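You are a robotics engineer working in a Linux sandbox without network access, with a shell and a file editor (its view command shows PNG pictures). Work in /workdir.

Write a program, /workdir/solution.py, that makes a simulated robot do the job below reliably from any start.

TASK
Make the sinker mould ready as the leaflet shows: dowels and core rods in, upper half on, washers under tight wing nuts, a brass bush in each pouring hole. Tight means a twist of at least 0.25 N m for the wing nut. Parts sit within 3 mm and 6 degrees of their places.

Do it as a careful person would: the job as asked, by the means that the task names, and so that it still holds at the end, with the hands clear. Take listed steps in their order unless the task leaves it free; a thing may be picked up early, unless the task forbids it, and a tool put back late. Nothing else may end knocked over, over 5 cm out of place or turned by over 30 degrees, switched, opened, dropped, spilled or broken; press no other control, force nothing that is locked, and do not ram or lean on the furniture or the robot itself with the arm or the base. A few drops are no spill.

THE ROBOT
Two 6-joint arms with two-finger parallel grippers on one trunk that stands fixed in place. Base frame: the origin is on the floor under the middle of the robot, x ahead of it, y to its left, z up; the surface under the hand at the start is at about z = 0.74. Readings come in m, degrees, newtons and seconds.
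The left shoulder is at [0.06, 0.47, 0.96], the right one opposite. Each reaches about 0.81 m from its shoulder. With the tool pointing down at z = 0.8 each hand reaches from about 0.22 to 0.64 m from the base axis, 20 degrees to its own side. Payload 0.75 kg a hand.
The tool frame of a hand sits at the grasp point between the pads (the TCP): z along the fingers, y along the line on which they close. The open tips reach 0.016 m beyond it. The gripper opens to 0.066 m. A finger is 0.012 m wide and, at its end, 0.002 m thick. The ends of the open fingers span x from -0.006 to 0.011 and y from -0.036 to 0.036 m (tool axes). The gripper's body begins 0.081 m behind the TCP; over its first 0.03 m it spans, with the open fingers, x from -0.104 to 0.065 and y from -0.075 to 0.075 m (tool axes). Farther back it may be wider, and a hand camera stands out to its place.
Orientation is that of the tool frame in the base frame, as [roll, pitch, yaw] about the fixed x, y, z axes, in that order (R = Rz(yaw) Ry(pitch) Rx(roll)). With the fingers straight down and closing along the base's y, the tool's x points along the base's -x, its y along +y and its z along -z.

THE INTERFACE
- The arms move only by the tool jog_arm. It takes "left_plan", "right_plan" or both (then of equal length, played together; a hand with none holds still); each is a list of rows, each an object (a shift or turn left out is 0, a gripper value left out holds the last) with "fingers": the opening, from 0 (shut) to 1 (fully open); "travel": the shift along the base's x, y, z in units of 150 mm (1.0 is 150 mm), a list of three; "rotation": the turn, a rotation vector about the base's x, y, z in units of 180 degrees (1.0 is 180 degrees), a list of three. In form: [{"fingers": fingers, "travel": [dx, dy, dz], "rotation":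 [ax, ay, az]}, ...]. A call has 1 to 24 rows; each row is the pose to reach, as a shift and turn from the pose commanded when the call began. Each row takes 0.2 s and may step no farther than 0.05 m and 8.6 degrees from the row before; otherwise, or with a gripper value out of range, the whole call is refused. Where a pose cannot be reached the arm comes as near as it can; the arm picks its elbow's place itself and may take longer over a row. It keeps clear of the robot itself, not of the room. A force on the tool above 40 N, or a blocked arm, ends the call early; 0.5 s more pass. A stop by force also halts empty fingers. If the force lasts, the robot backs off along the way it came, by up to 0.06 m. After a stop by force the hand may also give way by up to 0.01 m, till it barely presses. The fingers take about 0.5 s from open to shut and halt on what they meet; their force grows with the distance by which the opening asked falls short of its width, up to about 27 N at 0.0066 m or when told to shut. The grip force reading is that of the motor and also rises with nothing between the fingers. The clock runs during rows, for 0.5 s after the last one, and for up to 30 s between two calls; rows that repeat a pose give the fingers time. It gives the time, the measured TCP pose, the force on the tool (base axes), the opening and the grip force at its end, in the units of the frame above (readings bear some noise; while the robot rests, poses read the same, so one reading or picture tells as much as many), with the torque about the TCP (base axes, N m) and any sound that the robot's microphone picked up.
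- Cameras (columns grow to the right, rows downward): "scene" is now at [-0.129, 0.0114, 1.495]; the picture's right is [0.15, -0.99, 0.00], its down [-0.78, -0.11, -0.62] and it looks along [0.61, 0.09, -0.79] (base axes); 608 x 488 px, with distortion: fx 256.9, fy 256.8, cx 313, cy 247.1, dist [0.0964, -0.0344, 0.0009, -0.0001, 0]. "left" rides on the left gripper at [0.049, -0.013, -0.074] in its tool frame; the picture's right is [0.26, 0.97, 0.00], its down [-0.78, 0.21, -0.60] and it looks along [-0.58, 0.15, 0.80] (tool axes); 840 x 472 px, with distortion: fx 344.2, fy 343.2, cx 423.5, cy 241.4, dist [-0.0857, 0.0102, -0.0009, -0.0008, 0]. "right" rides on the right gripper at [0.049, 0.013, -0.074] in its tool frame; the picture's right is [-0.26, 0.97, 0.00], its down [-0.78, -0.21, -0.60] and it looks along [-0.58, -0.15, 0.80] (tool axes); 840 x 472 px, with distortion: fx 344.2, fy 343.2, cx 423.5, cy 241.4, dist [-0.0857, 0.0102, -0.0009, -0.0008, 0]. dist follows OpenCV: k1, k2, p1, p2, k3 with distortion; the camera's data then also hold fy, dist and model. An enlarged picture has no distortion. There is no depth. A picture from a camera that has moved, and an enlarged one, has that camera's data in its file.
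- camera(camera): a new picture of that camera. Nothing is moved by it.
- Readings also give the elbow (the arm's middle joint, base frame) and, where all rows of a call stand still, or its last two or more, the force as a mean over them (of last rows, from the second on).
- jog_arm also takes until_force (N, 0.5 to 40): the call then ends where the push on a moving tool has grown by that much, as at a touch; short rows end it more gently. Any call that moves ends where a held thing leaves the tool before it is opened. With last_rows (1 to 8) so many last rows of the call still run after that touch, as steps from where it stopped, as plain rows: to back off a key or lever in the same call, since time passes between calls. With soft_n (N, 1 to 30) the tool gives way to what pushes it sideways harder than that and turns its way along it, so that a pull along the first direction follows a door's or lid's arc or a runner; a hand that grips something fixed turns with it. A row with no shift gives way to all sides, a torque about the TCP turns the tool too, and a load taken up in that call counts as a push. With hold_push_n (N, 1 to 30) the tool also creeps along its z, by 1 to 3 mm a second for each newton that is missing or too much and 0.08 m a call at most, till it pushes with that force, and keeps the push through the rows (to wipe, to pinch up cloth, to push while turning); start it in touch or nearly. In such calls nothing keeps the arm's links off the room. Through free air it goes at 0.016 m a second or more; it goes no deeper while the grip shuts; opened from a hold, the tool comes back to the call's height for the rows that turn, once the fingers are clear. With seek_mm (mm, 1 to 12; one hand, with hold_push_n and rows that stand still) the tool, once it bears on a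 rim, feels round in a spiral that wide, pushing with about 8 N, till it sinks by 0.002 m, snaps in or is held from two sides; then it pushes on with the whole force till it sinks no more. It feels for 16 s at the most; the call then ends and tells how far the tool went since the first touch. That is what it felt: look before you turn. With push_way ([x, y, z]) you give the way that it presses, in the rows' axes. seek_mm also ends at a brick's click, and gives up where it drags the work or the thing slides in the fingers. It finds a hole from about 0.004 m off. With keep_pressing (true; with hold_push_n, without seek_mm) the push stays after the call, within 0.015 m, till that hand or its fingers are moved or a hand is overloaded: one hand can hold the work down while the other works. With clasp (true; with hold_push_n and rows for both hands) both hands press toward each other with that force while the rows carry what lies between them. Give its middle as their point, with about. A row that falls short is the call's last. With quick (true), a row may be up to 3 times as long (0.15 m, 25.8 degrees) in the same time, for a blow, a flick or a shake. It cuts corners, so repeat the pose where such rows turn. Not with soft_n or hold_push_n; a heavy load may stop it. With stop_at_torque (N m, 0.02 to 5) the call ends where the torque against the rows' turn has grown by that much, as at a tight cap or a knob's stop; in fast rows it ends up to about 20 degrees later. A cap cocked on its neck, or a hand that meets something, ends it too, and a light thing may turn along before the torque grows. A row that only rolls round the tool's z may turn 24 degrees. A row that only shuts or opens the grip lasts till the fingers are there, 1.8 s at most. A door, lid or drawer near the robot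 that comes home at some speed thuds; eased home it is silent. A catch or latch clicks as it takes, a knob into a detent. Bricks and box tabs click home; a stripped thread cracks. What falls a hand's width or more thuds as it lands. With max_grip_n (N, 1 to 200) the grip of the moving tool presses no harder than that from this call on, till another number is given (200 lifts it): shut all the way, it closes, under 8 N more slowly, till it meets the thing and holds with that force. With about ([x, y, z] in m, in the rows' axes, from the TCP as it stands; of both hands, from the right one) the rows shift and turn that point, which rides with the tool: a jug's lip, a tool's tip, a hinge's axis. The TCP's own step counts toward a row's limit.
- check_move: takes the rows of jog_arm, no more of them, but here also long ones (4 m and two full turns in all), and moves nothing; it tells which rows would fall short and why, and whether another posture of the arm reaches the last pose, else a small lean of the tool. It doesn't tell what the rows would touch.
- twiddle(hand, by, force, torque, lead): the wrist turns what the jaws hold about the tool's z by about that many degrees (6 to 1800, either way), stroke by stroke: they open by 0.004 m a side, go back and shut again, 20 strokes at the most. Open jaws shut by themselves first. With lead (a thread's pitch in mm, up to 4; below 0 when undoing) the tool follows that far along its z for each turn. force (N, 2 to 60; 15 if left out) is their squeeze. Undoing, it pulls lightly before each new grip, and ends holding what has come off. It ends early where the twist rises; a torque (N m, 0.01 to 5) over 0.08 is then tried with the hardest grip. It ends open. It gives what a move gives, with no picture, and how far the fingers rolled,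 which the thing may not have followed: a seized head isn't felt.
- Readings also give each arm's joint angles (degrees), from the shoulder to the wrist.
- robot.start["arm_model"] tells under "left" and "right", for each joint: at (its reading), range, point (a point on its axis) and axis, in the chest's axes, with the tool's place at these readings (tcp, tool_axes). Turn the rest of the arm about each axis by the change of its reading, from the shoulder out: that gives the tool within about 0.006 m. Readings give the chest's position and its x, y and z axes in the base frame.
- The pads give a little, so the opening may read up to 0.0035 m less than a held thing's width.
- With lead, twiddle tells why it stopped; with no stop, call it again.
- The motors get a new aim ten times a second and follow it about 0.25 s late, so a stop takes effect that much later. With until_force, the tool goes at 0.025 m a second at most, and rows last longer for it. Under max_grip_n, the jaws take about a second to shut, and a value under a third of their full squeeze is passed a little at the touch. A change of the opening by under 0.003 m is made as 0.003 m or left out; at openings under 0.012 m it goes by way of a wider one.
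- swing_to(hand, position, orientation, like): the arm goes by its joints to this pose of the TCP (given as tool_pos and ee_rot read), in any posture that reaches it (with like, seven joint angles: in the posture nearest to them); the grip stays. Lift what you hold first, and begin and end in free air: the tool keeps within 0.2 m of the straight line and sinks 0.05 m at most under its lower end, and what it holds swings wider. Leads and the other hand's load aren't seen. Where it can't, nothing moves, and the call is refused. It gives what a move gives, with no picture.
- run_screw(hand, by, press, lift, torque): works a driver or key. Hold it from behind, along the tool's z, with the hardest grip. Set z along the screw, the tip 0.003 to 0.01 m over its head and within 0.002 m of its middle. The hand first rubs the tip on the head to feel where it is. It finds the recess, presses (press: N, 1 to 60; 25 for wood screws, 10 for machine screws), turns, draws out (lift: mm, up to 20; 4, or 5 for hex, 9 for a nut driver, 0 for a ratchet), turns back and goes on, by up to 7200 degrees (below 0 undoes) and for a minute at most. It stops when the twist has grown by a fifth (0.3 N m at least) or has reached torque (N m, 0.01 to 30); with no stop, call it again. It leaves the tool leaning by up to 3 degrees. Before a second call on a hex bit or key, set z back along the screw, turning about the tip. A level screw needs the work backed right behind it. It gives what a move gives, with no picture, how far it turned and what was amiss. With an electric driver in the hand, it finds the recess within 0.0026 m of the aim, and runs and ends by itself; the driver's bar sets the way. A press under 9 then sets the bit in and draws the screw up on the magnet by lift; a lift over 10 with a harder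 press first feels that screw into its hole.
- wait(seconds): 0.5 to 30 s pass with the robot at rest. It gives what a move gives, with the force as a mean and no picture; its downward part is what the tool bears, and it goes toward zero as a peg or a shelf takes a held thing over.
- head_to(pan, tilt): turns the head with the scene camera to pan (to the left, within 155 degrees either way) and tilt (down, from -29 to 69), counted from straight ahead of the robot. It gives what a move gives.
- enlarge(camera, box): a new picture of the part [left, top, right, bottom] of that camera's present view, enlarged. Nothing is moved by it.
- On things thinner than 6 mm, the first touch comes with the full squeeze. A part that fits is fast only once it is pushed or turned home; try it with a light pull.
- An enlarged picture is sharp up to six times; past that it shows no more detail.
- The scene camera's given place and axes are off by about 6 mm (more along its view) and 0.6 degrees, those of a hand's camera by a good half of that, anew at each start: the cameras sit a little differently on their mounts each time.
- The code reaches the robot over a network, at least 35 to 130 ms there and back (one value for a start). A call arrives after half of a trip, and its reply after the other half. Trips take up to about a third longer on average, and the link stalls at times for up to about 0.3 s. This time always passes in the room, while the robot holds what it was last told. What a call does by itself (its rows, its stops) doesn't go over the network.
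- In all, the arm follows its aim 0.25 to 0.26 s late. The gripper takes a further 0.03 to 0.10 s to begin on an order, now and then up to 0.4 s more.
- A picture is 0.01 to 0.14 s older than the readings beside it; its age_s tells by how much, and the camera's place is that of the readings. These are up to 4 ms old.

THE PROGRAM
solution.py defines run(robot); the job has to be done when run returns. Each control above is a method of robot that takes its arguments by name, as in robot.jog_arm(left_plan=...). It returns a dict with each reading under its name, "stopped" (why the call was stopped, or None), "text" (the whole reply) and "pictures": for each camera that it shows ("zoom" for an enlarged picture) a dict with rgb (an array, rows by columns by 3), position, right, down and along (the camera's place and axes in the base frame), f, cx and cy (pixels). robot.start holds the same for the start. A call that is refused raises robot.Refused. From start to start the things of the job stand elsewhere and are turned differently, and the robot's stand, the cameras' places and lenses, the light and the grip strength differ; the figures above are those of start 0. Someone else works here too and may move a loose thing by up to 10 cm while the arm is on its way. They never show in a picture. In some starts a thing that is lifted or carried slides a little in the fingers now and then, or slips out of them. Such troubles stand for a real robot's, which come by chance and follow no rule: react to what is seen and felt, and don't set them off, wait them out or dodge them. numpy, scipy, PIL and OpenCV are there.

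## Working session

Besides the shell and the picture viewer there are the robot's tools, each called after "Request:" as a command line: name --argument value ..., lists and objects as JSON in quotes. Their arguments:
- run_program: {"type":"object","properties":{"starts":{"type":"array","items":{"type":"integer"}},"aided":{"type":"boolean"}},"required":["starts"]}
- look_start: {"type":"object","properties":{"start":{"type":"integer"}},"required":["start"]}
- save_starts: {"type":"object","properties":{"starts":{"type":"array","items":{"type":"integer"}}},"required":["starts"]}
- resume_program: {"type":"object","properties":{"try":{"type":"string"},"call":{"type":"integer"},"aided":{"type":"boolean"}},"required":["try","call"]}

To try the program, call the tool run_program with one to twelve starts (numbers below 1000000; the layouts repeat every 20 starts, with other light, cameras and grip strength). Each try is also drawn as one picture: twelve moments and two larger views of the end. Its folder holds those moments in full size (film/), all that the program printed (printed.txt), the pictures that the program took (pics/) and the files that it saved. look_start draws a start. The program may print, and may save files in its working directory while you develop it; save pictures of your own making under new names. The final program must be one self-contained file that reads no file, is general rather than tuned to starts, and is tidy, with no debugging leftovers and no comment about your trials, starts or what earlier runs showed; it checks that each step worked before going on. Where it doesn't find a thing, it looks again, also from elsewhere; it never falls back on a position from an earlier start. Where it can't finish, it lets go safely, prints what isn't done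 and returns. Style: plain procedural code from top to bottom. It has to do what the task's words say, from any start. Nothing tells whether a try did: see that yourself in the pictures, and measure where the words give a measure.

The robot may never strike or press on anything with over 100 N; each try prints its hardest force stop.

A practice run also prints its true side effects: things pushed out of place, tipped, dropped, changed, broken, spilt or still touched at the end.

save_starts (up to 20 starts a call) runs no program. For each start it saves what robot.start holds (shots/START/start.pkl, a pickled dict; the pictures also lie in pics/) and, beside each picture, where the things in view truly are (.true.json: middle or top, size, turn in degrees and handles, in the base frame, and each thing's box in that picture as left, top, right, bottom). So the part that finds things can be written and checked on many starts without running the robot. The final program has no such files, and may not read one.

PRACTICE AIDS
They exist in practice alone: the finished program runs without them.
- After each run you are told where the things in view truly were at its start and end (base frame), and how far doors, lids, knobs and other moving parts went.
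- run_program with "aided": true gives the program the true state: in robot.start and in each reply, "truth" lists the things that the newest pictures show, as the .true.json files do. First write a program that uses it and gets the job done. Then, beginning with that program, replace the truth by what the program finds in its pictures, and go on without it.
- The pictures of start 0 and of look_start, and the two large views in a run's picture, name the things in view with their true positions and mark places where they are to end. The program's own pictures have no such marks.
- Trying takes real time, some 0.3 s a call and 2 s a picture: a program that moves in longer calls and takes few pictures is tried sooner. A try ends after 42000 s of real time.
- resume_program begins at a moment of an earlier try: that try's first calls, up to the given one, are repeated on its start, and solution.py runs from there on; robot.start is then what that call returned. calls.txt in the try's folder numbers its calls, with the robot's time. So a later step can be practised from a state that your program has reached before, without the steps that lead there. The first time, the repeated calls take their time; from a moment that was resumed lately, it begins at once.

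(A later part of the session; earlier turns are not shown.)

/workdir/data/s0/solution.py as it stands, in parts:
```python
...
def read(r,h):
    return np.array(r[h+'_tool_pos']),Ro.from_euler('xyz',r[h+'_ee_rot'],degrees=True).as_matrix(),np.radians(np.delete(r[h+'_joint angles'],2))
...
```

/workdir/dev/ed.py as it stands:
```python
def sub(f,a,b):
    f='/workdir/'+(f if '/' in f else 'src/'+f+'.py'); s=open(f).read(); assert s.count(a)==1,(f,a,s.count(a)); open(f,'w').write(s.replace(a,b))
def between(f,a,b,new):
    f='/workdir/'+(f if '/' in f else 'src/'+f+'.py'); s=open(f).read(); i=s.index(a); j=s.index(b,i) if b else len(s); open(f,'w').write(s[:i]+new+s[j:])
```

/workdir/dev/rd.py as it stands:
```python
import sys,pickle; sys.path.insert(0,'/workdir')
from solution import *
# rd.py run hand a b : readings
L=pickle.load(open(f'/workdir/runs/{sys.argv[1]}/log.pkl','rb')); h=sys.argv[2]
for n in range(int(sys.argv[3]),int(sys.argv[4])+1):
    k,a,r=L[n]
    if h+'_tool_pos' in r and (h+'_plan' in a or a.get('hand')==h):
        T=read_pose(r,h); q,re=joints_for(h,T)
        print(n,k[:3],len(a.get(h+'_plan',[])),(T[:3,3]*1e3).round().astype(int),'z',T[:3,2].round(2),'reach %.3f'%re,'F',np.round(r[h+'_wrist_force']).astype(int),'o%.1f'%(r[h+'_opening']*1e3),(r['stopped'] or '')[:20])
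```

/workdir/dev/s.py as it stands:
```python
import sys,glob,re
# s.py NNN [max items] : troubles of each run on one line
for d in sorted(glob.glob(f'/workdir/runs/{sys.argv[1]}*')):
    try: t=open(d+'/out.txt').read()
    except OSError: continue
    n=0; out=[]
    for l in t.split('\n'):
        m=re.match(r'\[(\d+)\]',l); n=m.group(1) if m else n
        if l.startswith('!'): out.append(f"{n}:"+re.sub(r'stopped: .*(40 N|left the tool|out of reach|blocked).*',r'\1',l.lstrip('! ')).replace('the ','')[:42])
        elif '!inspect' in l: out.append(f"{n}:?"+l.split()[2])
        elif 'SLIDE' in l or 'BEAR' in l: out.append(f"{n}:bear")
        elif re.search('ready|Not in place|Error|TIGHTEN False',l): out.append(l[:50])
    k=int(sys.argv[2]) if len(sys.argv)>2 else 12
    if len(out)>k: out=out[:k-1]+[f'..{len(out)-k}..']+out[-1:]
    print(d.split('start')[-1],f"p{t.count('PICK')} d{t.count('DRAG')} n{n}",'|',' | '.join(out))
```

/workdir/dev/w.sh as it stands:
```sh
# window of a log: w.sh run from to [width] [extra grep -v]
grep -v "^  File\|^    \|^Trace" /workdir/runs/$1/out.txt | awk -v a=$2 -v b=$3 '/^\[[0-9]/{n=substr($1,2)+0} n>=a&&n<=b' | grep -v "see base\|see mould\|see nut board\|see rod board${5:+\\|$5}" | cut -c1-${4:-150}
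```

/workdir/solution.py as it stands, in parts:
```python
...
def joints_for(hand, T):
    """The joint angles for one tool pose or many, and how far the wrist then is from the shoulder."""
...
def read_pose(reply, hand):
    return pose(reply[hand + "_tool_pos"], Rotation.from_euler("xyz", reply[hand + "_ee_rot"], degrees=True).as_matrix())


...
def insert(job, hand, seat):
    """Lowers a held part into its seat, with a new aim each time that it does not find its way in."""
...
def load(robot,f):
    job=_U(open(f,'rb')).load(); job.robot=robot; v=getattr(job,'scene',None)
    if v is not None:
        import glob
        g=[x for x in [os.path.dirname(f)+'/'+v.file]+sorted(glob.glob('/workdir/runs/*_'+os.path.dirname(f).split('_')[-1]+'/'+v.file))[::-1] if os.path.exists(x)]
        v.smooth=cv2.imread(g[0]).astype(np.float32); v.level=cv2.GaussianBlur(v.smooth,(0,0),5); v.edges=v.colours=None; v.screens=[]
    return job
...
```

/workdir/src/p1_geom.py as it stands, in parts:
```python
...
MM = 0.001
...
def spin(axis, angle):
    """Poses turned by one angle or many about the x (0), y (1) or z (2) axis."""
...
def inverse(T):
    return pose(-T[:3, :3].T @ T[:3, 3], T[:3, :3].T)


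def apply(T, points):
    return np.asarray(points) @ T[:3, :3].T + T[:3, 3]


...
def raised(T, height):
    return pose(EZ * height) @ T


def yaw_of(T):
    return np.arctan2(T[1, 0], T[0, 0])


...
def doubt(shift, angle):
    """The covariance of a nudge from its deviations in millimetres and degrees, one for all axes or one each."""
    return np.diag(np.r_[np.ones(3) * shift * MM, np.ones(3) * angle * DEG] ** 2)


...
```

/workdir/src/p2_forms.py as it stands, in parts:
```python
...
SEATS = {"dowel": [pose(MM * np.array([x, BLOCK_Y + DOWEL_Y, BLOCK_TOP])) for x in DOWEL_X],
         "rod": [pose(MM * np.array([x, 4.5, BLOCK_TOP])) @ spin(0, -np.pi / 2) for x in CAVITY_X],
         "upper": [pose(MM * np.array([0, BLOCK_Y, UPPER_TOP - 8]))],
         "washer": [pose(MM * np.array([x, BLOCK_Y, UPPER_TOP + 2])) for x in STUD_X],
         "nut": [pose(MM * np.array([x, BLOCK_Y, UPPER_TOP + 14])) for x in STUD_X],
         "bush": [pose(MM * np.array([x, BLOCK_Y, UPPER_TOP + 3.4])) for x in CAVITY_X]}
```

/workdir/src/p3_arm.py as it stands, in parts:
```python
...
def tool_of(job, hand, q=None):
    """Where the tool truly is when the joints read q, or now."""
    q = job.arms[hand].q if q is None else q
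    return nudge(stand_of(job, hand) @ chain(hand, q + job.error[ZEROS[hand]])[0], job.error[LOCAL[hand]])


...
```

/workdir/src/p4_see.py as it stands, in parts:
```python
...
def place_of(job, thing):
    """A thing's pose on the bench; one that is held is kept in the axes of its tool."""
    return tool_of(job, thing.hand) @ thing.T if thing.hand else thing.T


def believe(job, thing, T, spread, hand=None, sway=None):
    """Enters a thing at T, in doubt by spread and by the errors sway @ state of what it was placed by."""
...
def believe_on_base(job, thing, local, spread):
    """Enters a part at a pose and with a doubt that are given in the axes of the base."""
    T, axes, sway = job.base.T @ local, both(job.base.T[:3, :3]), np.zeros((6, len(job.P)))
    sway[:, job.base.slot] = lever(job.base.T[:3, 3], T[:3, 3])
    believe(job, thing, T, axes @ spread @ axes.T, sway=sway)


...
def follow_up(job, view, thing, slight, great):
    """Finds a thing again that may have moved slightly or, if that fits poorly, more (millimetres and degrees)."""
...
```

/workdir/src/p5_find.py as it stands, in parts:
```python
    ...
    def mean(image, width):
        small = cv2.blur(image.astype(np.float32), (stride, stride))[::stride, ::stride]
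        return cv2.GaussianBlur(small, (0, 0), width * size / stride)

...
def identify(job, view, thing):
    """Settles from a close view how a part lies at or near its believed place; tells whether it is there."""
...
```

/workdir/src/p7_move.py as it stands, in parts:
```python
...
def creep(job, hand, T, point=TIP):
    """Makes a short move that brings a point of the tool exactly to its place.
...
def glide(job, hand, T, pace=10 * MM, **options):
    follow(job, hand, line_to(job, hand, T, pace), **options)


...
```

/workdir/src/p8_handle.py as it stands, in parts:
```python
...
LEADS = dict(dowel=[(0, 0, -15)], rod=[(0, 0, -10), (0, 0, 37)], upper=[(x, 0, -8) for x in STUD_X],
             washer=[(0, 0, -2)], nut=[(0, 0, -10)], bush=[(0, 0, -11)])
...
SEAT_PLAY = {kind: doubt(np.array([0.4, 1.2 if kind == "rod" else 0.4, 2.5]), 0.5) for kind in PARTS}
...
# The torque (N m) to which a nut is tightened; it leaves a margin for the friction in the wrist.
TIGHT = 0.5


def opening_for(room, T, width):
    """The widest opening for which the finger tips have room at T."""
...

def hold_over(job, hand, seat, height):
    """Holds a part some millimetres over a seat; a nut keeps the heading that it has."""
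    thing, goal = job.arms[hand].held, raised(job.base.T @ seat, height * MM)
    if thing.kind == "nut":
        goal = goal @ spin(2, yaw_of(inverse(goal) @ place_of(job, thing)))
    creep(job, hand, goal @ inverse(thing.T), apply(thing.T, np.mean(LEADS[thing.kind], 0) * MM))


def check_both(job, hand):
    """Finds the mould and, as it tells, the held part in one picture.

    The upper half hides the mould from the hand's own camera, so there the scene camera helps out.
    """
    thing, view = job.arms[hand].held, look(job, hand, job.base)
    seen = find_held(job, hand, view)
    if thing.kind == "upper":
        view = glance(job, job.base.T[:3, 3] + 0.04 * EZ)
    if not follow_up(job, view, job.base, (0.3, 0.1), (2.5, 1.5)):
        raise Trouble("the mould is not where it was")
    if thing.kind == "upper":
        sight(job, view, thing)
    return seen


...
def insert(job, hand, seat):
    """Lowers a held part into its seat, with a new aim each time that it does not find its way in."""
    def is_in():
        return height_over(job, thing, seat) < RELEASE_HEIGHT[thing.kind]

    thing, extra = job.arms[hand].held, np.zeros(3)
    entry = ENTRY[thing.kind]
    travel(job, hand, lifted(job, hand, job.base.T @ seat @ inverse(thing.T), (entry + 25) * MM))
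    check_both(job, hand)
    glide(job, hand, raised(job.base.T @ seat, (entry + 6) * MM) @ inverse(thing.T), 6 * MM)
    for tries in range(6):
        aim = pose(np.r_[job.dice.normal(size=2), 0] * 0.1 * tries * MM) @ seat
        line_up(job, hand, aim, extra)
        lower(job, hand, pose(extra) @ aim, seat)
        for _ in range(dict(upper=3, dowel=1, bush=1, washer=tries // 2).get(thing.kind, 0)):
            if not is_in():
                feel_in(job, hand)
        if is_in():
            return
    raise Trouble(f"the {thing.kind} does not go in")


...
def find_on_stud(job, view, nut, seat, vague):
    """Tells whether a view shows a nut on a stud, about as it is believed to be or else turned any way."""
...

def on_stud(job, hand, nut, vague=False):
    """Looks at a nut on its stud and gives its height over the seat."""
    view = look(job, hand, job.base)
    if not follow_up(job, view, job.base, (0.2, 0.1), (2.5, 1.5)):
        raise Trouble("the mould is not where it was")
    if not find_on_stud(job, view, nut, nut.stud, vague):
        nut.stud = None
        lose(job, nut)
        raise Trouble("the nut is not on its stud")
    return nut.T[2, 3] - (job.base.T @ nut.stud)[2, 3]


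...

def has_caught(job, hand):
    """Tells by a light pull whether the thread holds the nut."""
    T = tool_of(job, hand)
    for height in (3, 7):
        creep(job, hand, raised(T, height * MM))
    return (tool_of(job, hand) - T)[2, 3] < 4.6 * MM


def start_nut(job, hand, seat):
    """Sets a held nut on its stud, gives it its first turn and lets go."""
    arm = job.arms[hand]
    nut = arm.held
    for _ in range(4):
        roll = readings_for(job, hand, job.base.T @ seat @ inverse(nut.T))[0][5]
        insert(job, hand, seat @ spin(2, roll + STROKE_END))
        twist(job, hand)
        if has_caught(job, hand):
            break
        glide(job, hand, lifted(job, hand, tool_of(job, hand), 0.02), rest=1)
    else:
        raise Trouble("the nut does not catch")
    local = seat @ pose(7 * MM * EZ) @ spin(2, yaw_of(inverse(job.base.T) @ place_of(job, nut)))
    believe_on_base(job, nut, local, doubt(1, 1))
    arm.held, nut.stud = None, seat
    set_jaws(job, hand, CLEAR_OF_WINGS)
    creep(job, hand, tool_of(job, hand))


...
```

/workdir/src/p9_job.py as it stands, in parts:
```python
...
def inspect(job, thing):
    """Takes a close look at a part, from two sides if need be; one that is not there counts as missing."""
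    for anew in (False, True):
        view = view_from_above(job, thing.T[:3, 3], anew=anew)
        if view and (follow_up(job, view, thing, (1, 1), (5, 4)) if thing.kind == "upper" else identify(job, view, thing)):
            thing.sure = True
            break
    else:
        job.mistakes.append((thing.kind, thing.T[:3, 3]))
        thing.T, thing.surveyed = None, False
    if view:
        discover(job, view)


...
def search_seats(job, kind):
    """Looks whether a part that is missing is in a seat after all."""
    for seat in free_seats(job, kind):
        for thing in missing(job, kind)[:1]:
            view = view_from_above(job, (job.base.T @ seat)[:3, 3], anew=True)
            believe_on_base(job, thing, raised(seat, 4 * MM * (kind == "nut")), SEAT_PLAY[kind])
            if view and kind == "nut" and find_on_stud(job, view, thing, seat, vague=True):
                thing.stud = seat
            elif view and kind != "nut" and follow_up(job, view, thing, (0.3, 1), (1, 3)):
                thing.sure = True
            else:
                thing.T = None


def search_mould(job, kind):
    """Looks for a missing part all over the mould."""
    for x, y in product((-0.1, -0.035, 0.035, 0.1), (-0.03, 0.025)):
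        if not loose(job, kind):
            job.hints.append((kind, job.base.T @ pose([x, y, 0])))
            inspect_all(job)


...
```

```bash
cd /workdir; python3 dev/s.py 041 16; tail -8 runs/041_start133/out.txt | cut -c1-200; tail -3 runs/041_start128/out.txt | cut -c1-200; tail -5 runs/041_start128/printed.txt | cut -c1-300; grep -h "CAUGHT" runs/041*/out.txt | cut -c1-90 | awk '{printf "%s %s%s%s | ", $2,$3,$4,$5}'
```

```text
120 p21 d1 n1115 | 696:out of left hand's reach | 751:left arm left tool | 772:left arm stopped: stopped (left hand): for | 779:left arm 40 N | 779:left arm blocked | 800:left arm stopped: stopped (left hand): for | 806:FORGET | The mould is ready.
121 p15 d12 n1156 | 97:right arm 40 N | 113:right arm 40 N | 128:right arm 40 N | 143:right arm blocked | 158:right arm 40 N | 172:right arm 40 N | 186:right arm 40 N | 198:right arm 40 N | 210:right arm 40 N | 222:right arm 40 N | 235:right arm 40 N | 500:fingers missed rod | 1072:no nut is to be had | 1086:no nut is to be had | 1097:no nut is to be had | ..3.. | Not in place: 1 nut, 5 bush
126 p24 d4 n1229 | 93:left arm left tool | 107:left arm left tool | 394:a rod has left its seat | 456:right arm 40 N | 459:right arm blocked | 459:right arm blocked | 459:right arm 40 N | 459:right arm 40 N | 459:right arm 40 N | 464:right arm 40 N | 464:right arm 40 N | 464:right arm 40 N | 464:right arm 40 N | 464:right arm 40 N | 469:right arm 40 N | ..2.. | The mould is ready.
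127 p24 d5 n1183 | 81:right arm left tool | 97:right arm 40 N | 132:left arm 40 N | 348:rod does not sit right | The mould is ready.
128 p0 d1 n90 | 
129 p21 d5 n1295 | 352:rod is not where it was | 669:left arm left tool | 690:nut is not where it was | 708:?nut#14 | 712:left arm 40 N | 740:left arm left tool | 741:FORGET | 780:?nut#14 | 796:?nut#14 | 895:?nut#14 | 900:?nut#14 | 904:?nut#14 | 910:?nut#14 | 914:?nut#14 | 918:?nut#14 | ..5.. | The mould is ready.
130 p23 d9 n1332 | 95:right arm left tool | 106:right arm left tool | 118:right arm left tool | 170:right arm left tool | 181:right arm left tool | 308:rod is not where it was | 681:right arm left tool | 795:left arm 40 N | 948:nut is not where it was | 967:right arm stopped: stopped (right hand): f | 974:right arm 40 N | 994:right arm stopped: stopped (right hand): f | 1015:nut is not where it was | 1015:FORGET | [1150] TIGHTEN False [0.3, 0.24, 0.16, 0.26, 0.3,  | The mould is ready.
131 p24 d2 n1145 | 619:right arm out of reach | 912:left arm left tool | The mould is ready.
132 p15 d4 n873 | 238:rod does not sit right | 281:rod does not sit right | 326:rod does not sit right | 405:rod does not sit right | 448:rod does not sit right | 492:rod does not sit right | 572:rod does not sit right | 617:rod does not sit right | 676:rod does not sit right | 721:rod does not sit right | 721:FORGET | 870:rod does not sit right | Not in place: 3 rod, 1 upper, 2 washer, 2 nut, 5 b
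133 p0 d2 n109 | 79:left arm left tool | 98:left arm out of reach | 109:out of left hand's reach | 109:out of left hand's reach | 109:out of left hand's reach | 109:out of left hand's reach | 109:out of left hand's reach | 109:out of left hand's reach | 109:out of left hand's reach | 109:out of left hand's reach | 109:out of left hand's reach | 109:out of left hand's reach | 109:out of left hand's reach | 109:out of left hand's reach | 109:out of left hand's reach | ..17.. | Not in place: 2 dowel, 5 rod, 1 upper, 2 washer, 2
134 p19 d2 n1059 | 533:right arm left tool | 616:left arm left tool | 652:?nut#13 | 655:nut is not where it was | 673:nut is not where it was | 673:FORGET | The mould is ready.
135 p21 d2 n1018 | 348:rod does not sit right | 660:nut does not go down | The mould is ready.
!! out of the left hand's reach
!! out of the left hand's reach
[109] CLEAR
!! out of the left hand's reach
!! out of the left hand's reach
!! out of the left hand's reach
!! out of the left hand's reach
Not in place: 2 dowel, 5 rod, 1 upper, 2 washer, 2 nut, 5 bush
[88]   jaws 66.0 -> 66.0 N 0.1
[90]   see base  0.76 w73 [2.3, -2.4, 0.0, 0.0, -0.0, 2.3] err[2.4, -0.7, 0.0] tilt 0/0
[90]   base at [345.4, -13.7] -119.7
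CAUGHT [-0.0,-0.1,4.2] | !NOT CAUGHT[0.3,-1.6, | !NOT CAUGHT[-0.6,-0.3, | CAUGHT [-0.8,-1.6,0.8] | CAUGHT [-0.4,-0.4,4.0] | CAUGHT [-0.9,0.4,2.6] | CAUGHT [-1.0,0.3,2.8] | CAUGHT [-0.8,0.7,2.2] | !NOT CAUGHT[-0.4,0.1, | CAUGHT [-0.4,-0.8,4.2] | !NOT CAUGHT[-0.3,-0.5, | CAUGHT [-0.8,0.3,4.6] | CAUGHT [-0.4,-0.8,4.2] | CAUGHT [-1.5,0.1,3.2] | !NOT CAUGHT[-0.0,-0.4, | !NOT CAUGHT[-1.0,0.2, | CAUGHT [-1.7,-0.5,1.1] | CAUGHT [-0.3,-0.4,2.1] | 
```

```bash
cd /workdir && for d in runs/041*; do grep -A4 "CAUGHT" $d/out.txt | grep "CAUGHT\|on stud\|!!" | cut -c1-110 | sed "s/^/${d: -3} /"; done; free -m | head -2; cat /sys/fs/cgroup/memory.max /sys/fs/cgroup/memory.events 2>/dev/null; cat runs/041_start128/printed.txt | tail -3; tail -2 runs/041_start128/calls.txt
```

```text
120 [552] CAUGHT [-0.0, -0.1, 4.2] [-0.5  1.4  5.1] [ -5.5  -9.1 -12. ]
120 [555]   on stud 8.6 yaw 102 (-101) tilt 0
120 [691] !NOT CAUGHT [0.3, -1.6, 7.4] [ 1.3 -2.  10.7] [-5.3  5.2 -2.9]
120 !! out of the left hand's reach
120 [751] !NOT CAUGHT [-0.6, -0.3, 4.8] [ 0.9 -3.9  5.7] [ -8.8   4.9 -11.4]
120 !! the left arm stopped: stopped in row 4 (left hand): the held thing left the tool; the commanded pose is now
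121 [786] CAUGHT [-0.8, -1.6, 0.8] [-4.8 -7.   9.7] [ -7.7 -11.5 -15.7]
121 [789]   on stud 8.6 yaw 64 (-97) tilt 0
126 [776] CAUGHT [-0.4, -0.4, 4.0] [2.4 1.5 1.8] [ -5.4  -9.6 -11.3]
126 [779]   on stud 9.0 yaw 103 (-100) tilt 0
126 [921] CAUGHT [-0.9, 0.4, 2.6] [-6.5  4.   0.3] [-15.4  11.4 -13.1]
126 [924]   on stud 8.0 yaw -174 (163) tilt 0
127 [787] CAUGHT [-1.0, 0.3, 2.8] [-6.6  8.2  2.6] [-13.9  11.7 -12.8]
127 [790]   on stud 7.7 yaw 143 (160) tilt 0
127 [931] CAUGHT [-0.8, 0.7, 2.2] [-0.5  1.   1. ] [ -8.1  15.4 -12.5]
127 [934]   on stud 7.4 yaw 118 (139) tilt 0
129 [669] !NOT CAUGHT [-0.4, 0.1, 4.8] [-3.7  6.2  7.8] [ -7.1   7.2 -12.5]
129 !! the left arm stopped: stopped in row 5 (left hand): the held thing left the tool; the commanded pose is now
129 [1026] CAUGHT [-0.4, -0.8, 4.2] [-0.6 -3.4 10.5] [ -7.4 -10.9 -11.1]
129 [1029]   on stud 6.8 yaw -105 (-107) tilt 0
130 [681] !NOT CAUGHT [-0.3, -0.5, 5.4] [-3.7 -3.8  4.5] [ -9.5 -11.  -10.7]
130 !! the right arm stopped: stopped in row 4 (right hand): the held thing left the tool; the commanded pose is n
130 [859] CAUGHT [-0.8, 0.3, 4.6] [-5.6  4.   1.8] [ -8.1   8.  -10.7]
130 [862]   on stud 7.4 yaw 128 (144) tilt 0
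131 [554] CAUGHT [-0.4, -0.8, 4.2] [-2.8 -3.7 12.4] [ -9.1  -9.6 -11.3]
131 [557]   on stud 7.2 yaw -89 (-112) tilt 0
131 [797] CAUGHT [-1.5, 0.1, 3.2] [-4.3  4.1  1.3] [ -9.4   9.9 -12.1]
131 [800]   on stud 6.6 yaw -51 (150) tilt 0
134 [533] !NOT CAUGHT [-0.0, -0.4, 6.7] [-1.4 -2.7 -0.1] [ -6.2 -11.5  -9.4]
134 !! the right arm stopped: stopped in row 4 (right hand): the held thing left the tool; the commanded pose is n
134 [616] !NOT CAUGHT [-1.0, 0.2, 5.1] [-4.3  4.1  6.4] [-10.9   9.4 -10.7]
134 !! the left arm stopped: stopped in row 4 (left hand): the held thing left the tool; the commanded pose is now
135 [576] CAUGHT [-1.7, -0.5, 1.1] [-1.6 -2.7 13.7] [ -5.9  -7.9 -17.2]
135 [579]   on stud 6.7 yaw 84 (-96) tilt 0
135 [747] CAUGHT [-0.3, -0.4, 2.1] [-5.2  4.9  9.9] [ -6.3   4.1 -17.7]
135 [750]   on stud 7.5 yaw 167 (144) tilt 0
               total        used        free      shared  buff/cache   available
Mem:            3984         383        2932          13         915        3601
102 156.4 s enlarge
103 156.4 s enlarge
```

```bash
cd /workdir && cat > /tmp/f.py <<'E'
import sys,glob,pickle,re; sys.path.insert(0,'/workdir')
from solution import *
out=[]
for d in sorted(glob.glob('runs/04[01]*')+glob.glob('runs/037*')):
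    try: L=pickle.load(open(d+'/log.pkl','rb'))
    except Exception: continue
    t=open(d+'/out.txt').read(); cs=[int(x) for x in re.findall(r'\[(\d+)\] !?(?:NOT )?CAUGHT',t)]
    last={}
    for n,(k,a,r) in enumerate(L):
        if 'left_tool_pos' not in r: continue
        if k=='swing_to' and last:
            h=a['hand']; dz=r[h+'_tool_pos'][2]-last[h+'_tool_pos'][2]; o=r[h+'_opening']
            if n in cs or n+1 in cs: print(d[-3:],n,'%.1f %.1f'%(dz*1e3,r[h+'_wrist_force'][2]),end=' | ' if n in cs else ' ; ')
            elif .0015<dz<.012 and not .048<o<.054 and r[h+'_tool_pos'][2]<.85 and r[h+'_tool_pos'][2]>.79: out.append((r[h+'_wrist_force'][2],joints_for(h,read_pose(r,h))[1],dz))
        last=r
o=np.array(out); print('\n',len(o),np.percentile(o[:,0],[0,1,5,25,50,75,95]))
for a,b in((.3,.5),(.5,.54),(.54,.56),(.56,.58),(.58,.61)):
    m=(o[:,1]>a)&(o[:,1]<=b); print(a,b,m.sum(),np.percentile(o[m,0],[0,5,50,95]))
E
python3 /tmp/f.py
```

```text
122 31 0.1 -9.5 ; 122 32 2.8 -12.2 | 120 551 1.0 -12.3 ; 120 552 3.5 -12.0 | 120 690 3.2 -2.2 ; 120 691 4.2 -2.9 | 120 750 0.9 -12.1 ; 120 751 3.9 -11.4 | 121 785 0.3 -12.0 ; 121 786 0.2 -15.7 | 126 775 0.4 -11.7 ; 126 776 3.7 -11.3 | 126 920 0.8 -12.4 ; 126 921 1.8 -13.1 | 127 786 0.2 -9.9 ; 127 787 2.5 -12.8 | 127 930 0.2 -11.6 ; 127 931 1.9 -12.5 | 129 668 1.0 -12.7 ; 129 669 3.7 -12.5 | 129 1025 0.5 -10.5 ; 129 1026 3.7 -11.1 | 130 680 0.2 -13.1 ; 130 681 5.3 -10.7 | 130 858 1.2 -11.4 ; 130 859 3.4 -10.7 | 131 553 0.3 -13.7 ; 131 554 4.0 -11.3 | 131 796 0.3 -12.1 ; 131 797 3.2 -12.1 | 134 532 2.4 -8.9 ; 134 533 4.2 -9.4 | 134 615 1.2 -9.6 ; 134 616 4.0 -10.7 | 135 575 0.1 -13.0 ; 135 576 1.1 -17.2 | 135 746 0.4 -13.0 ; 135 747 1.6 -17.7 | 
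 811 [-11.9  -3.9  -3.4  -2.8  -2.2  -1.7  -0.8]
0.3 0.5 240 [-4.1 -3.5 -2.3 -1.1]
0.5 0.54 258 [-3.9  -3.3  -2.2  -1.09]
0.54 0.56 166 [-4.2 -3.6 -2.3 -0.9]
0.56 0.58 132 [-11.9   -3.25  -1.9   -0.2 ]
0.58 0.61 15 [-3.8  -2.96 -2.   -0.61]
```

```bash
cd /workdir && python3 - <<'E'
import sys; sys.path.insert(0,'dev')
from ed import *
between('p8_handle','def has_caught(','def start_nut(','''def has_caught(job, hand):
    """Tells by a light pull whether the thread holds the nut."""
    T = tool_of(job, hand)
    for height in (3, 6):
        creep(job, hand, raised(T, height * MM))
        if job.arms[hand].force[2] < -PULL_FELT:
            return True
    return False


''')
sub('p8_handle','''TIGHT = 0.5
''','''TIGHT = 0.5
# The force (N) from which on a pull can't be the friction in the arm's joints.
PULL_FELT = 6.5
''')
E
bash dev/w.sh 041_start120 691 700 150 | head; python3 dev/rd.py 041_start120 left 690 698 | cut -c1-120; echo; bash dev/w.sh 041_start120 751 815 170 "misfit\|jaws" | head -40
```

```text
[691] !NOT CAUGHT [0.3, -1.6, 7.4] [ 1.3 -2.  10.7] [-5.3  5.2 -2.9]
[692] INSERT [106.0, 18.0, 62.0]
[696]   see nut held 0.77 w156 [3.2, 0.4, 1.1, 1.7, -1.9, 20.4] tilt 3
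!! out of the left hand's reach
[696] CLEAR
[699]   see nut held 0.76 w161 [0.4, -0.1, -0.5, 0.0, -1.6, 0.3] tilt 4
[699] SET DOWN [380.0, 250.0, 762.0] [0. 0. 1.] q [-35.  29. 109.  -1.  45.   5.]
690 swi 0 [356 126 820] z [-0.    0.03 -1.  ] reach 0.462 F [-3  5 -2] o14.0 
691 swi 0 [356 125 824] z [-0.01  0.03 -1.  ] reach 0.466 F [-5  5 -3] o14.0 
692 jog 5 [356 125 844] z [-0.02  0.03 -1.  ] reach 0.469 F [ 0  1 -7] o14.0 
693 jog 20 [354 129 841] z [-0.02  0.04 -1.  ] reach 0.466 F [ 7 -8 -4] o14.0 
694 jog 20 [354 132 841] z [-0.01  0.04 -1.  ] reach 0.462 F [10 -9 -3] o14.0 
695 jog 1 [354 132 841] z [-0.01  0.04 -1.  ] reach 0.462 F [ 9 -9 -4] o14.0 
697 jog 11 [351 131 929] z [-0.01  0.03 -1.  ] reach 0.484 F [ 0  0 -6] o14.0 
698 swi 0 [351 131 929] z [-0.01  0.03 -1.  ] reach 0.484 F [ 2 -2 -4] o14.0 

[751] !NOT CAUGHT [-0.6, -0.3, 4.8] [ 0.9 -3.9  5.7] [ -8.8   4.9 -11.4]
!! the left arm stopped: stopped in row 4 (left hand): the held thing left the tool; the commanded pose is now the measured one
[752] CLEAR
[767] discover scene ['nut#13']
[767] SURVEY doubts []
[769] inspect nut#13 True [358.0, 127.1, 798.0] [4.4, -1.1, 0.6] err[8.4, 2.0, -10.4] tilt 1/0
[771]   see nut  0.79 w191 [-4.1, -1.3, 2.5, 2.2, -0.4, -0.2] err[4.3, 0.7, -7.9] tilt 1/0
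!! the left arm stopped: stopped (left hand): the force on the tool passed its limit at 46 N (the readings are from after the stop); the commanded pose is now the measure
[778] CLEAR
!! the left arm stopped: stopped in row 9 (left hand): the force on the tool passed its limit at 40 N (the readings are from after the stop); the commanded pose is now th
!! the left arm stopped: stopped in row 9 (left hand): the arm was blocked (hand on something outside); the commanded pose is now the measured one
[795] discover scene ['nut#13']
[795] SURVEY doubts ['nut#13']
[797] inspect nut#13 True [357.9, 123.6, 798.0] [-14.3, 9.5, 0.6] err[6.7, 2.1, -10.4] tilt 2/0
[799]   see nut  0.79 w193 [-0.7, -2.3, 2.4, 3.3, 2.8, -0.6] err[6.0, -0.2, -8.1] tilt 2/0
!! the left arm stopped: stopped (left hand): the force on the tool passed its limit at 48 N (the readings are from after the stop); the commanded pose is now the measure
[806] CLEAR
!FORGET
```

```bash
cd /workdir && bash dev/w.sh 041_start130 681 800 170 "misfit\|jaws" | head -24; echo ...; bash dev/w.sh 041_start130 856 1025 150 "misfit\|jaws\|see nut held" | cut -c1-130 | head -50;  bash dev/w.sh 041_start130 1130 1175 190 "misfit\|jaws\|see nut held" | head
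```

```text
[681] !NOT CAUGHT [-0.3, -0.5, 5.4] [-3.7 -3.8  4.5] [ -9.5 -11.  -10.7]
!! the right arm stopped: stopped in row 4 (right hand): the held thing left the tool; the commanded pose is now the measured one
[682] CLEAR
[696] discover scene ['nut#13']
[696] SURVEY doubts []
[698] inspect nut#13 True [344.2, -118.4, 798.0] [-1.8, 0.1, -0.3] tilt 168
[700]   see nut  0.73 w142 [0.0, -0.1, -0.1, 0.2, -0.7, -0.7] tilt 93
[710]   see nut  NOT SEEN [0.0, 0.0, 0.0, 0.0, 0.0, 0.0] tilt 92
[712] inspect nut#14 True [318.1, -338.7, 747.9] [15.4, 5.7, 0.0] tilt 90
[714]   see nut  0.77 w144 [0.0, 0.1, -0.1, -0.6, -1.2, -0.7] tilt 91
[724]   see nut  NOT SEEN [0.0, 0.0, 0.0, 0.0, 0.0, 0.0] tilt 91
[726] inspect nut#14 True [325.8, -314.5, 747.8] [6.0, -12.3, -0.8] tilt 106
[726] PICK nut#14 [331.8, -326.8, 747.0] up [-0.18, 0.94, -0.28] right grip 21 cost 35.6/4.2
[728]   see nut  0.67 w148 [0.7, 0.3, -0.5, -3.1, -1.5, 3.5] tilt 110
[730]   see nut  NOT SEEN [0.0, 0.0, 0.0, 0.0, 0.0, 0.0] tilt 110
[732]   see nut  0.64 w121 [0.4, -0.1, 1.4, -9.4, -1.5, 0.8] tilt 121
[736]   see nut  0.77 w144 [1.1, 0.2, -1.1, -0.7, 0.5, 0.6] tilt 121
[738]   see nut  0.75 w133 [0.2, -0.0, -0.0, 1.0, -1.9, 0.8] tilt 122
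[747]   see nut held 0.71 w106 [0.3, 0.1, 0.1, 0.2, 0.5, 1.7] tilt 121
[747] SET DOWN [363.2, 3.5, 800.5] [-0.   0.5  0.9] q [ 75.  56.  70. -67.  70.  30.]
[751]   see nut held 0.70 w110 [0.0, 0.1, 0.0, -2.2, -0.8, -0.8] tilt 32
[761]   see nut  0.69 w138 [-0.9, -0.2, -1.3, -2.5, 2.4, 2.5] tilt 3
[761] PICK nut#14 [355.9, 3.5, 796.7] up [-0.05, 0.04, 1.0] left grip 0 cost 1.8/0.3
[766]   see nut  0.73 w192 [-1.5, -0.7, 1.1, 0.4, -2.5, 2.4] tilt 2
...
[859] CAUGHT [-0.8, 0.3, 4.6] [-5.6  4.   1.8] [ -8.1   8.  -10.7]
[862]   on stud 7.4 yaw 128 (144) tilt 0
[866]   on stud 7.5 yaw 128 (128) tilt 0
[872]   on stud 6.8 yaw 12 (12) tilt 0
[879]   on stud 6.2 yaw 10 (11) tilt 0
[887]   on stud 5.7 yaw 13 (11) tilt 0
[894]   on stud 5.1 yaw 10 (11) tilt 0
[902]   on stud 4.5 yaw 11 (9) tilt 0
[914]   on stud 3.8 yaw 9 (11) tilt 0
[921]   on stud 3.3 yaw 18 (17) tilt 0
[927]   on stud 2.5 yaw 19 (17) tilt 0
[933]   on stud 2.0 yaw 19 (16) tilt 0
[941] TIGHTEN True [0.54, 0.75, 0.41, 0.63]
[944]   on stud 2.2 yaw 47 (46) tilt 0
[944] SEATED nut#14 [-0.1, -0.0, 2.2] 0.1
[948]   see nut  NOT SEEN [0.0, 0.0, 0.0, 0.0, 0.0, 0.0] tilt 168
!! the nut is not where it was
[948] CLEAR
[962] SURVEY doubts []
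[964] inspect nut#13 True [342.5, -118.2, 797.7] [1.1, 0.7, 0.2] tilt 176
[966]   see nut  NOT SEEN [0.0, 0.0, 0.0, 0.0, 0.0, 0.0] tilt 176
!! the right arm stopped: stopped (right hand): the force on the tool passed its limit at 49 N (the readings are from after the st
[973] CLEAR
!! the right arm stopped: stopped in row 8 (right hand): the force on the tool passed its limit at 40 N (the readings are from aft
[989] discover scene ['nut#13']
[989] SURVEY doubts ['nut#13']
[991] inspect nut#13 True [345.0, -117.9, 798.0] [-11.9, -9.0, -0.6] tilt 168
[993]   see nut  NOT SEEN [0.0, 0.0, 0.0, 0.0, 0.0, 0.0] tilt 168
!! the right arm stopped: stopped (right hand): the force on the tool passed its limit at 42 N (the readings are from after the st
[999] CLEAR
[1013] SURVEY doubts []
[1013] PICK nut#13 [337.9, -124.5, 798.0] up [0.02, -0.0, 1.0] right grip 0 cost 9.4/5.9
[1015]   see nut  NOT SEEN [0.0, 0.0, 0.0, 0.0, 0.0, 0.0] tilt 1
!! the nut is not where it was
[1015] CLEAR
!FORGET
[1130]   on stud 1.8 yaw 105 (116) tilt 0
[1150] TIGHTEN False [0.3, 0.24, 0.16, 0.26, 0.3, 0.32, 0.21, 0.24, 0.25, 0.29, 0.33, 0.33, 0.33, 0.0, 0.1, 0.36, -0.13]
[1154]   on stud 0.7 yaw -175 (141) tilt 0
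[1163] TIGHTEN True [0.21, 0.48, 0.72, 0.71, 0.08]
[1166]   on stud 0.8 yaw 178 (173) tilt 0
[1166] SEATED nut#13 [-0.2, 0.2, 0.8] 0.1
[1166] PICK bush#17 [548.0, 255.1, 766.9] up [0.01, -0.01, 1.0] left grip 36 cost 0.0/0.0
[1169]   see bush  0.80 w95 [0.2, -0.1, 0.0, 0.3, 0.4, -0.0] err[-6.8, -10.0, 1.9] tilt 1/0
[1171]   see bush  0.82 w97 [-0.2, 0.1, -0.3, 0.4, 0.9, -0.0] err[-6.9, -9.9, 1.6] tilt 0/0
```

```bash
cd /workdir && python3 - <<'E'
import sys; sys.path.insert(0,'dev')
from ed import *
sub('p8_handle','''def on_stud(job, hand, nut, vague=False):''','''def is_on_stud(job, view, nut):
    """Tells whether a nut that is believed to lie near a stud is on it, and enters it so."""
    before = nut.T
    for seat in SEATS["nut"] if job.base.kind == "mould" else ():
        if np.linalg.norm((job.base.T @ seat - before)[:2, 3]) < 0.03:
            nut.T = raised(job.base.T @ seat, 5 * MM)
            if find_on_stud(job, view, nut, seat, vague=True):
                nut.stud = seat
                return True
            believe(job, nut, before, doubt(5, 5))
    return False


def on_stud(job, hand, nut, vague=False):''')
sub('p9_job','''        if view and (follow_up(job, view, thing, (1, 1), (5, 4)) if thing.kind == "upper" else identify(job, view, thing)):
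''','''        if view and (follow_up(job, view, thing, (1, 1), (5, 4)) if thing.kind == "upper" else
                     thing.kind == "nut" and is_on_stud(job, view, thing) or identify(job, view, thing)):
''')
between('p9_job','''            believe_on_base(job, thing, raised(seat, 4 * MM * (kind == "nut")), SEAT_PLAY[kind])''','def search_mould','''            believe_on_base(job, thing, seat, SEAT_PLAY[kind])
            if view and (is_on_stud(job, view, thing) if kind == "nut" else follow_up(job, view, thing, (0.3, 1), (1, 3))):
                thing.sure = True
            else:
                thing.T = None


''')
between('p8_handle','def hold_over(','def check_both(','''def over_seat(job, thing, seat, height):
    """The tool's pose that holds a part some millimetres over a seat; a nut keeps the heading that it has."""
    goal = raised(job.base.T @ seat, height * MM)
    if thing.kind == "nut":
        goal = goal @ spin(2, yaw_of(inverse(goal) @ place_of(job, thing)))
    return goal @ inverse(thing.T)


def hold_over(job, hand, seat, height):
    thing = job.arms[hand].held
    creep(job, hand, over_seat(job, thing, seat, height), apply(thing.T, np.mean(LEADS[thing.kind], 0) * MM))


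''')
sub('p8_handle','glide(job, hand, raised(job.base.T @ seat, (entry + 6) * MM) @ inverse(thing.T), 6 * MM)','glide(job, hand, over_seat(job, thing, seat, entry + 6), 6 * MM)')
E
bash dev/w.sh 041_start133 66 110 200 | head -24; python3 dev/rd.py 041_start133 left 92 109 | cut -c1-130
```

```text
[66] inspect bush#17 True [490.9, 440.6, 752.0] [-0.1, 0.3, -0.1] err[8.8, -3.1, 0.9] tilt 179/180
[68] inspect bush#15 True [648.3, 389.7, 751.9] [-6.7, 0.3, -0.5] err[7.6, -3.0, 0.4] tilt 88/90
[70] inspect bush#16 True [574.0, 269.4, 763.9] [-2.5, -1.1, 2.7] err[7.5, -3.7, 1.6] tilt 1/0
[72] inspect bush#18 True [575.2, 223.3, 764.0] [-2.6, -1.1, 2.8] err[7.6, -3.9, 1.8] tilt 1/0
[74] inspect bush#19 True [532.8, 190.0, 761.5] [-2.2, -1.0, 2.8] err[7.6, -3.0, 1.4] tilt 0/0
[74] DRAG left -1 9 tool z [ 0.17  0.   -0.98] to [427.66  26.5  -38.06]
[79]   jaws 0.0 -> 51.9 N 33.1
!! the left arm stopped: stopped in row 3 (left hand): the held thing left the tool; the commanded pose is now the measured one
[88]   jaws 66.0 -> 65.9 N 0.0
[90]   base at [446.9, 15.6] -36.3
[90] DRAG left 1 9 tool z [ 0.5   0.   -0.87] to [403.55 -20.08 -55.3 ]
[98]   jaws 0.0 -> 51.9 N 33.0
!! the left arm stopped: out of reach
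[109]   jaws 66.0 -> 65.9 N 0.0
!! out of the left hand's reach
[109] CLEAR
!! out of the left hand's reach
!! out of the left hand's reach
!! out of the left hand's reach
!! out of the left hand's reach
!! out of the left hand's reach
[109] CLEAR
!! out of the left hand's reach
!! out of the left hand's reach
92 swi 0 [346 103 947] z [ 0.13 -0.13 -0.98] reach 0.466 F [ 4 -5 -3] o65.9 
93 jog 20 [507 -14 854] z [ 0.37 -0.29 -0.88] reach 0.570 F [-12  14   1] o65.9 
94 jog 4 [527 -22 834] z [ 0.4  -0.31 -0.86] reach 0.580 F [-15  15   3] o65.9 
96 jog 5 [532 -26 800] z [ 0.4  -0.31 -0.86] reach 0.585 F [-14  16   3] o65.9 
97 jog 6 [534 -27 776] z [ 0.4  -0.31 -0.86] reach 0.586 F [-11  12   5] o65.9 
98 jog 1 [533 -27 774] z [ 0.4  -0.31 -0.86] reach 0.586 F [-12  12   4] o51.9 
99 jog 3 [524 -37 774] z [ 0.4  -0.33 -0.86] reach 0.586 F [ 25 -10 -12] o52.3 
100 jog 3 [505 -53 774] z [ 0.38 -0.34 -0.86] reach 0.586 F [-3 24 -2] o52.6 
101 jog 3 [496 -61 772] z [ 0.38 -0.35 -0.86] reach 0.586 F [-4 25  0] o53.0 
102 jog 3 [482 -71 772] z [ 0.36 -0.35 -0.86] reach 0.586 F [ 23 -11  -7] o53.4 
103 jog 3 [470 -79 772] z [ 0.35 -0.37 -0.86] reach 0.585 F [ 19 -10 -14] o53.8 
104 jog 3 [450 -95 774] z [ 0.33 -0.39 -0.86] reach 0.585 F [ -6  18 -13] o54.2 
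105 jog 3 [450 -95 773] z [ 0.31 -0.4  -0.86] reach 0.585 F [ 12 -15  -8] o53.4 
106 jog 3 [450 -95 773] z [ 0.31 -0.41 -0.86] reach 0.584 F [ 14 -22  -7] o53.4 
107 jog 3 [451 -95 774] z [ 0.31 -0.41 -0.86] reach 0.584 F [  4 -11 -10] o53.0 
108 jog 3 [451 -94 774] z [ 0.31 -0.41 -0.86] reach 0.584 F [  8 -21  -8] o53.0 
109 jog 1 [457 -92 775] z [ 0.32 -0.41 -0.85] reach 0.584 F [  9 -18  -7] o65.9 
```

```bash
cd /workdir; ls; wc -l src/*.py
```

```text
bench
data
dev
m.png
pics
runs
shots
show_true.py
solution.py
src
src_bak18
src_bak32
src_bak33
src_bak36
src_bak37
src_bak41
start0
   167 src/p1_geom.py
    99 src/p2_forms.py
   120 src/p3_arm.py
   357 src/p4_see.py
   410 src/p5_find.py
   387 src/p6_plan.py
   170 src/p7_move.py
   507 src/p8_handle.py
   365 src/p9_job.py
  2582 total
```

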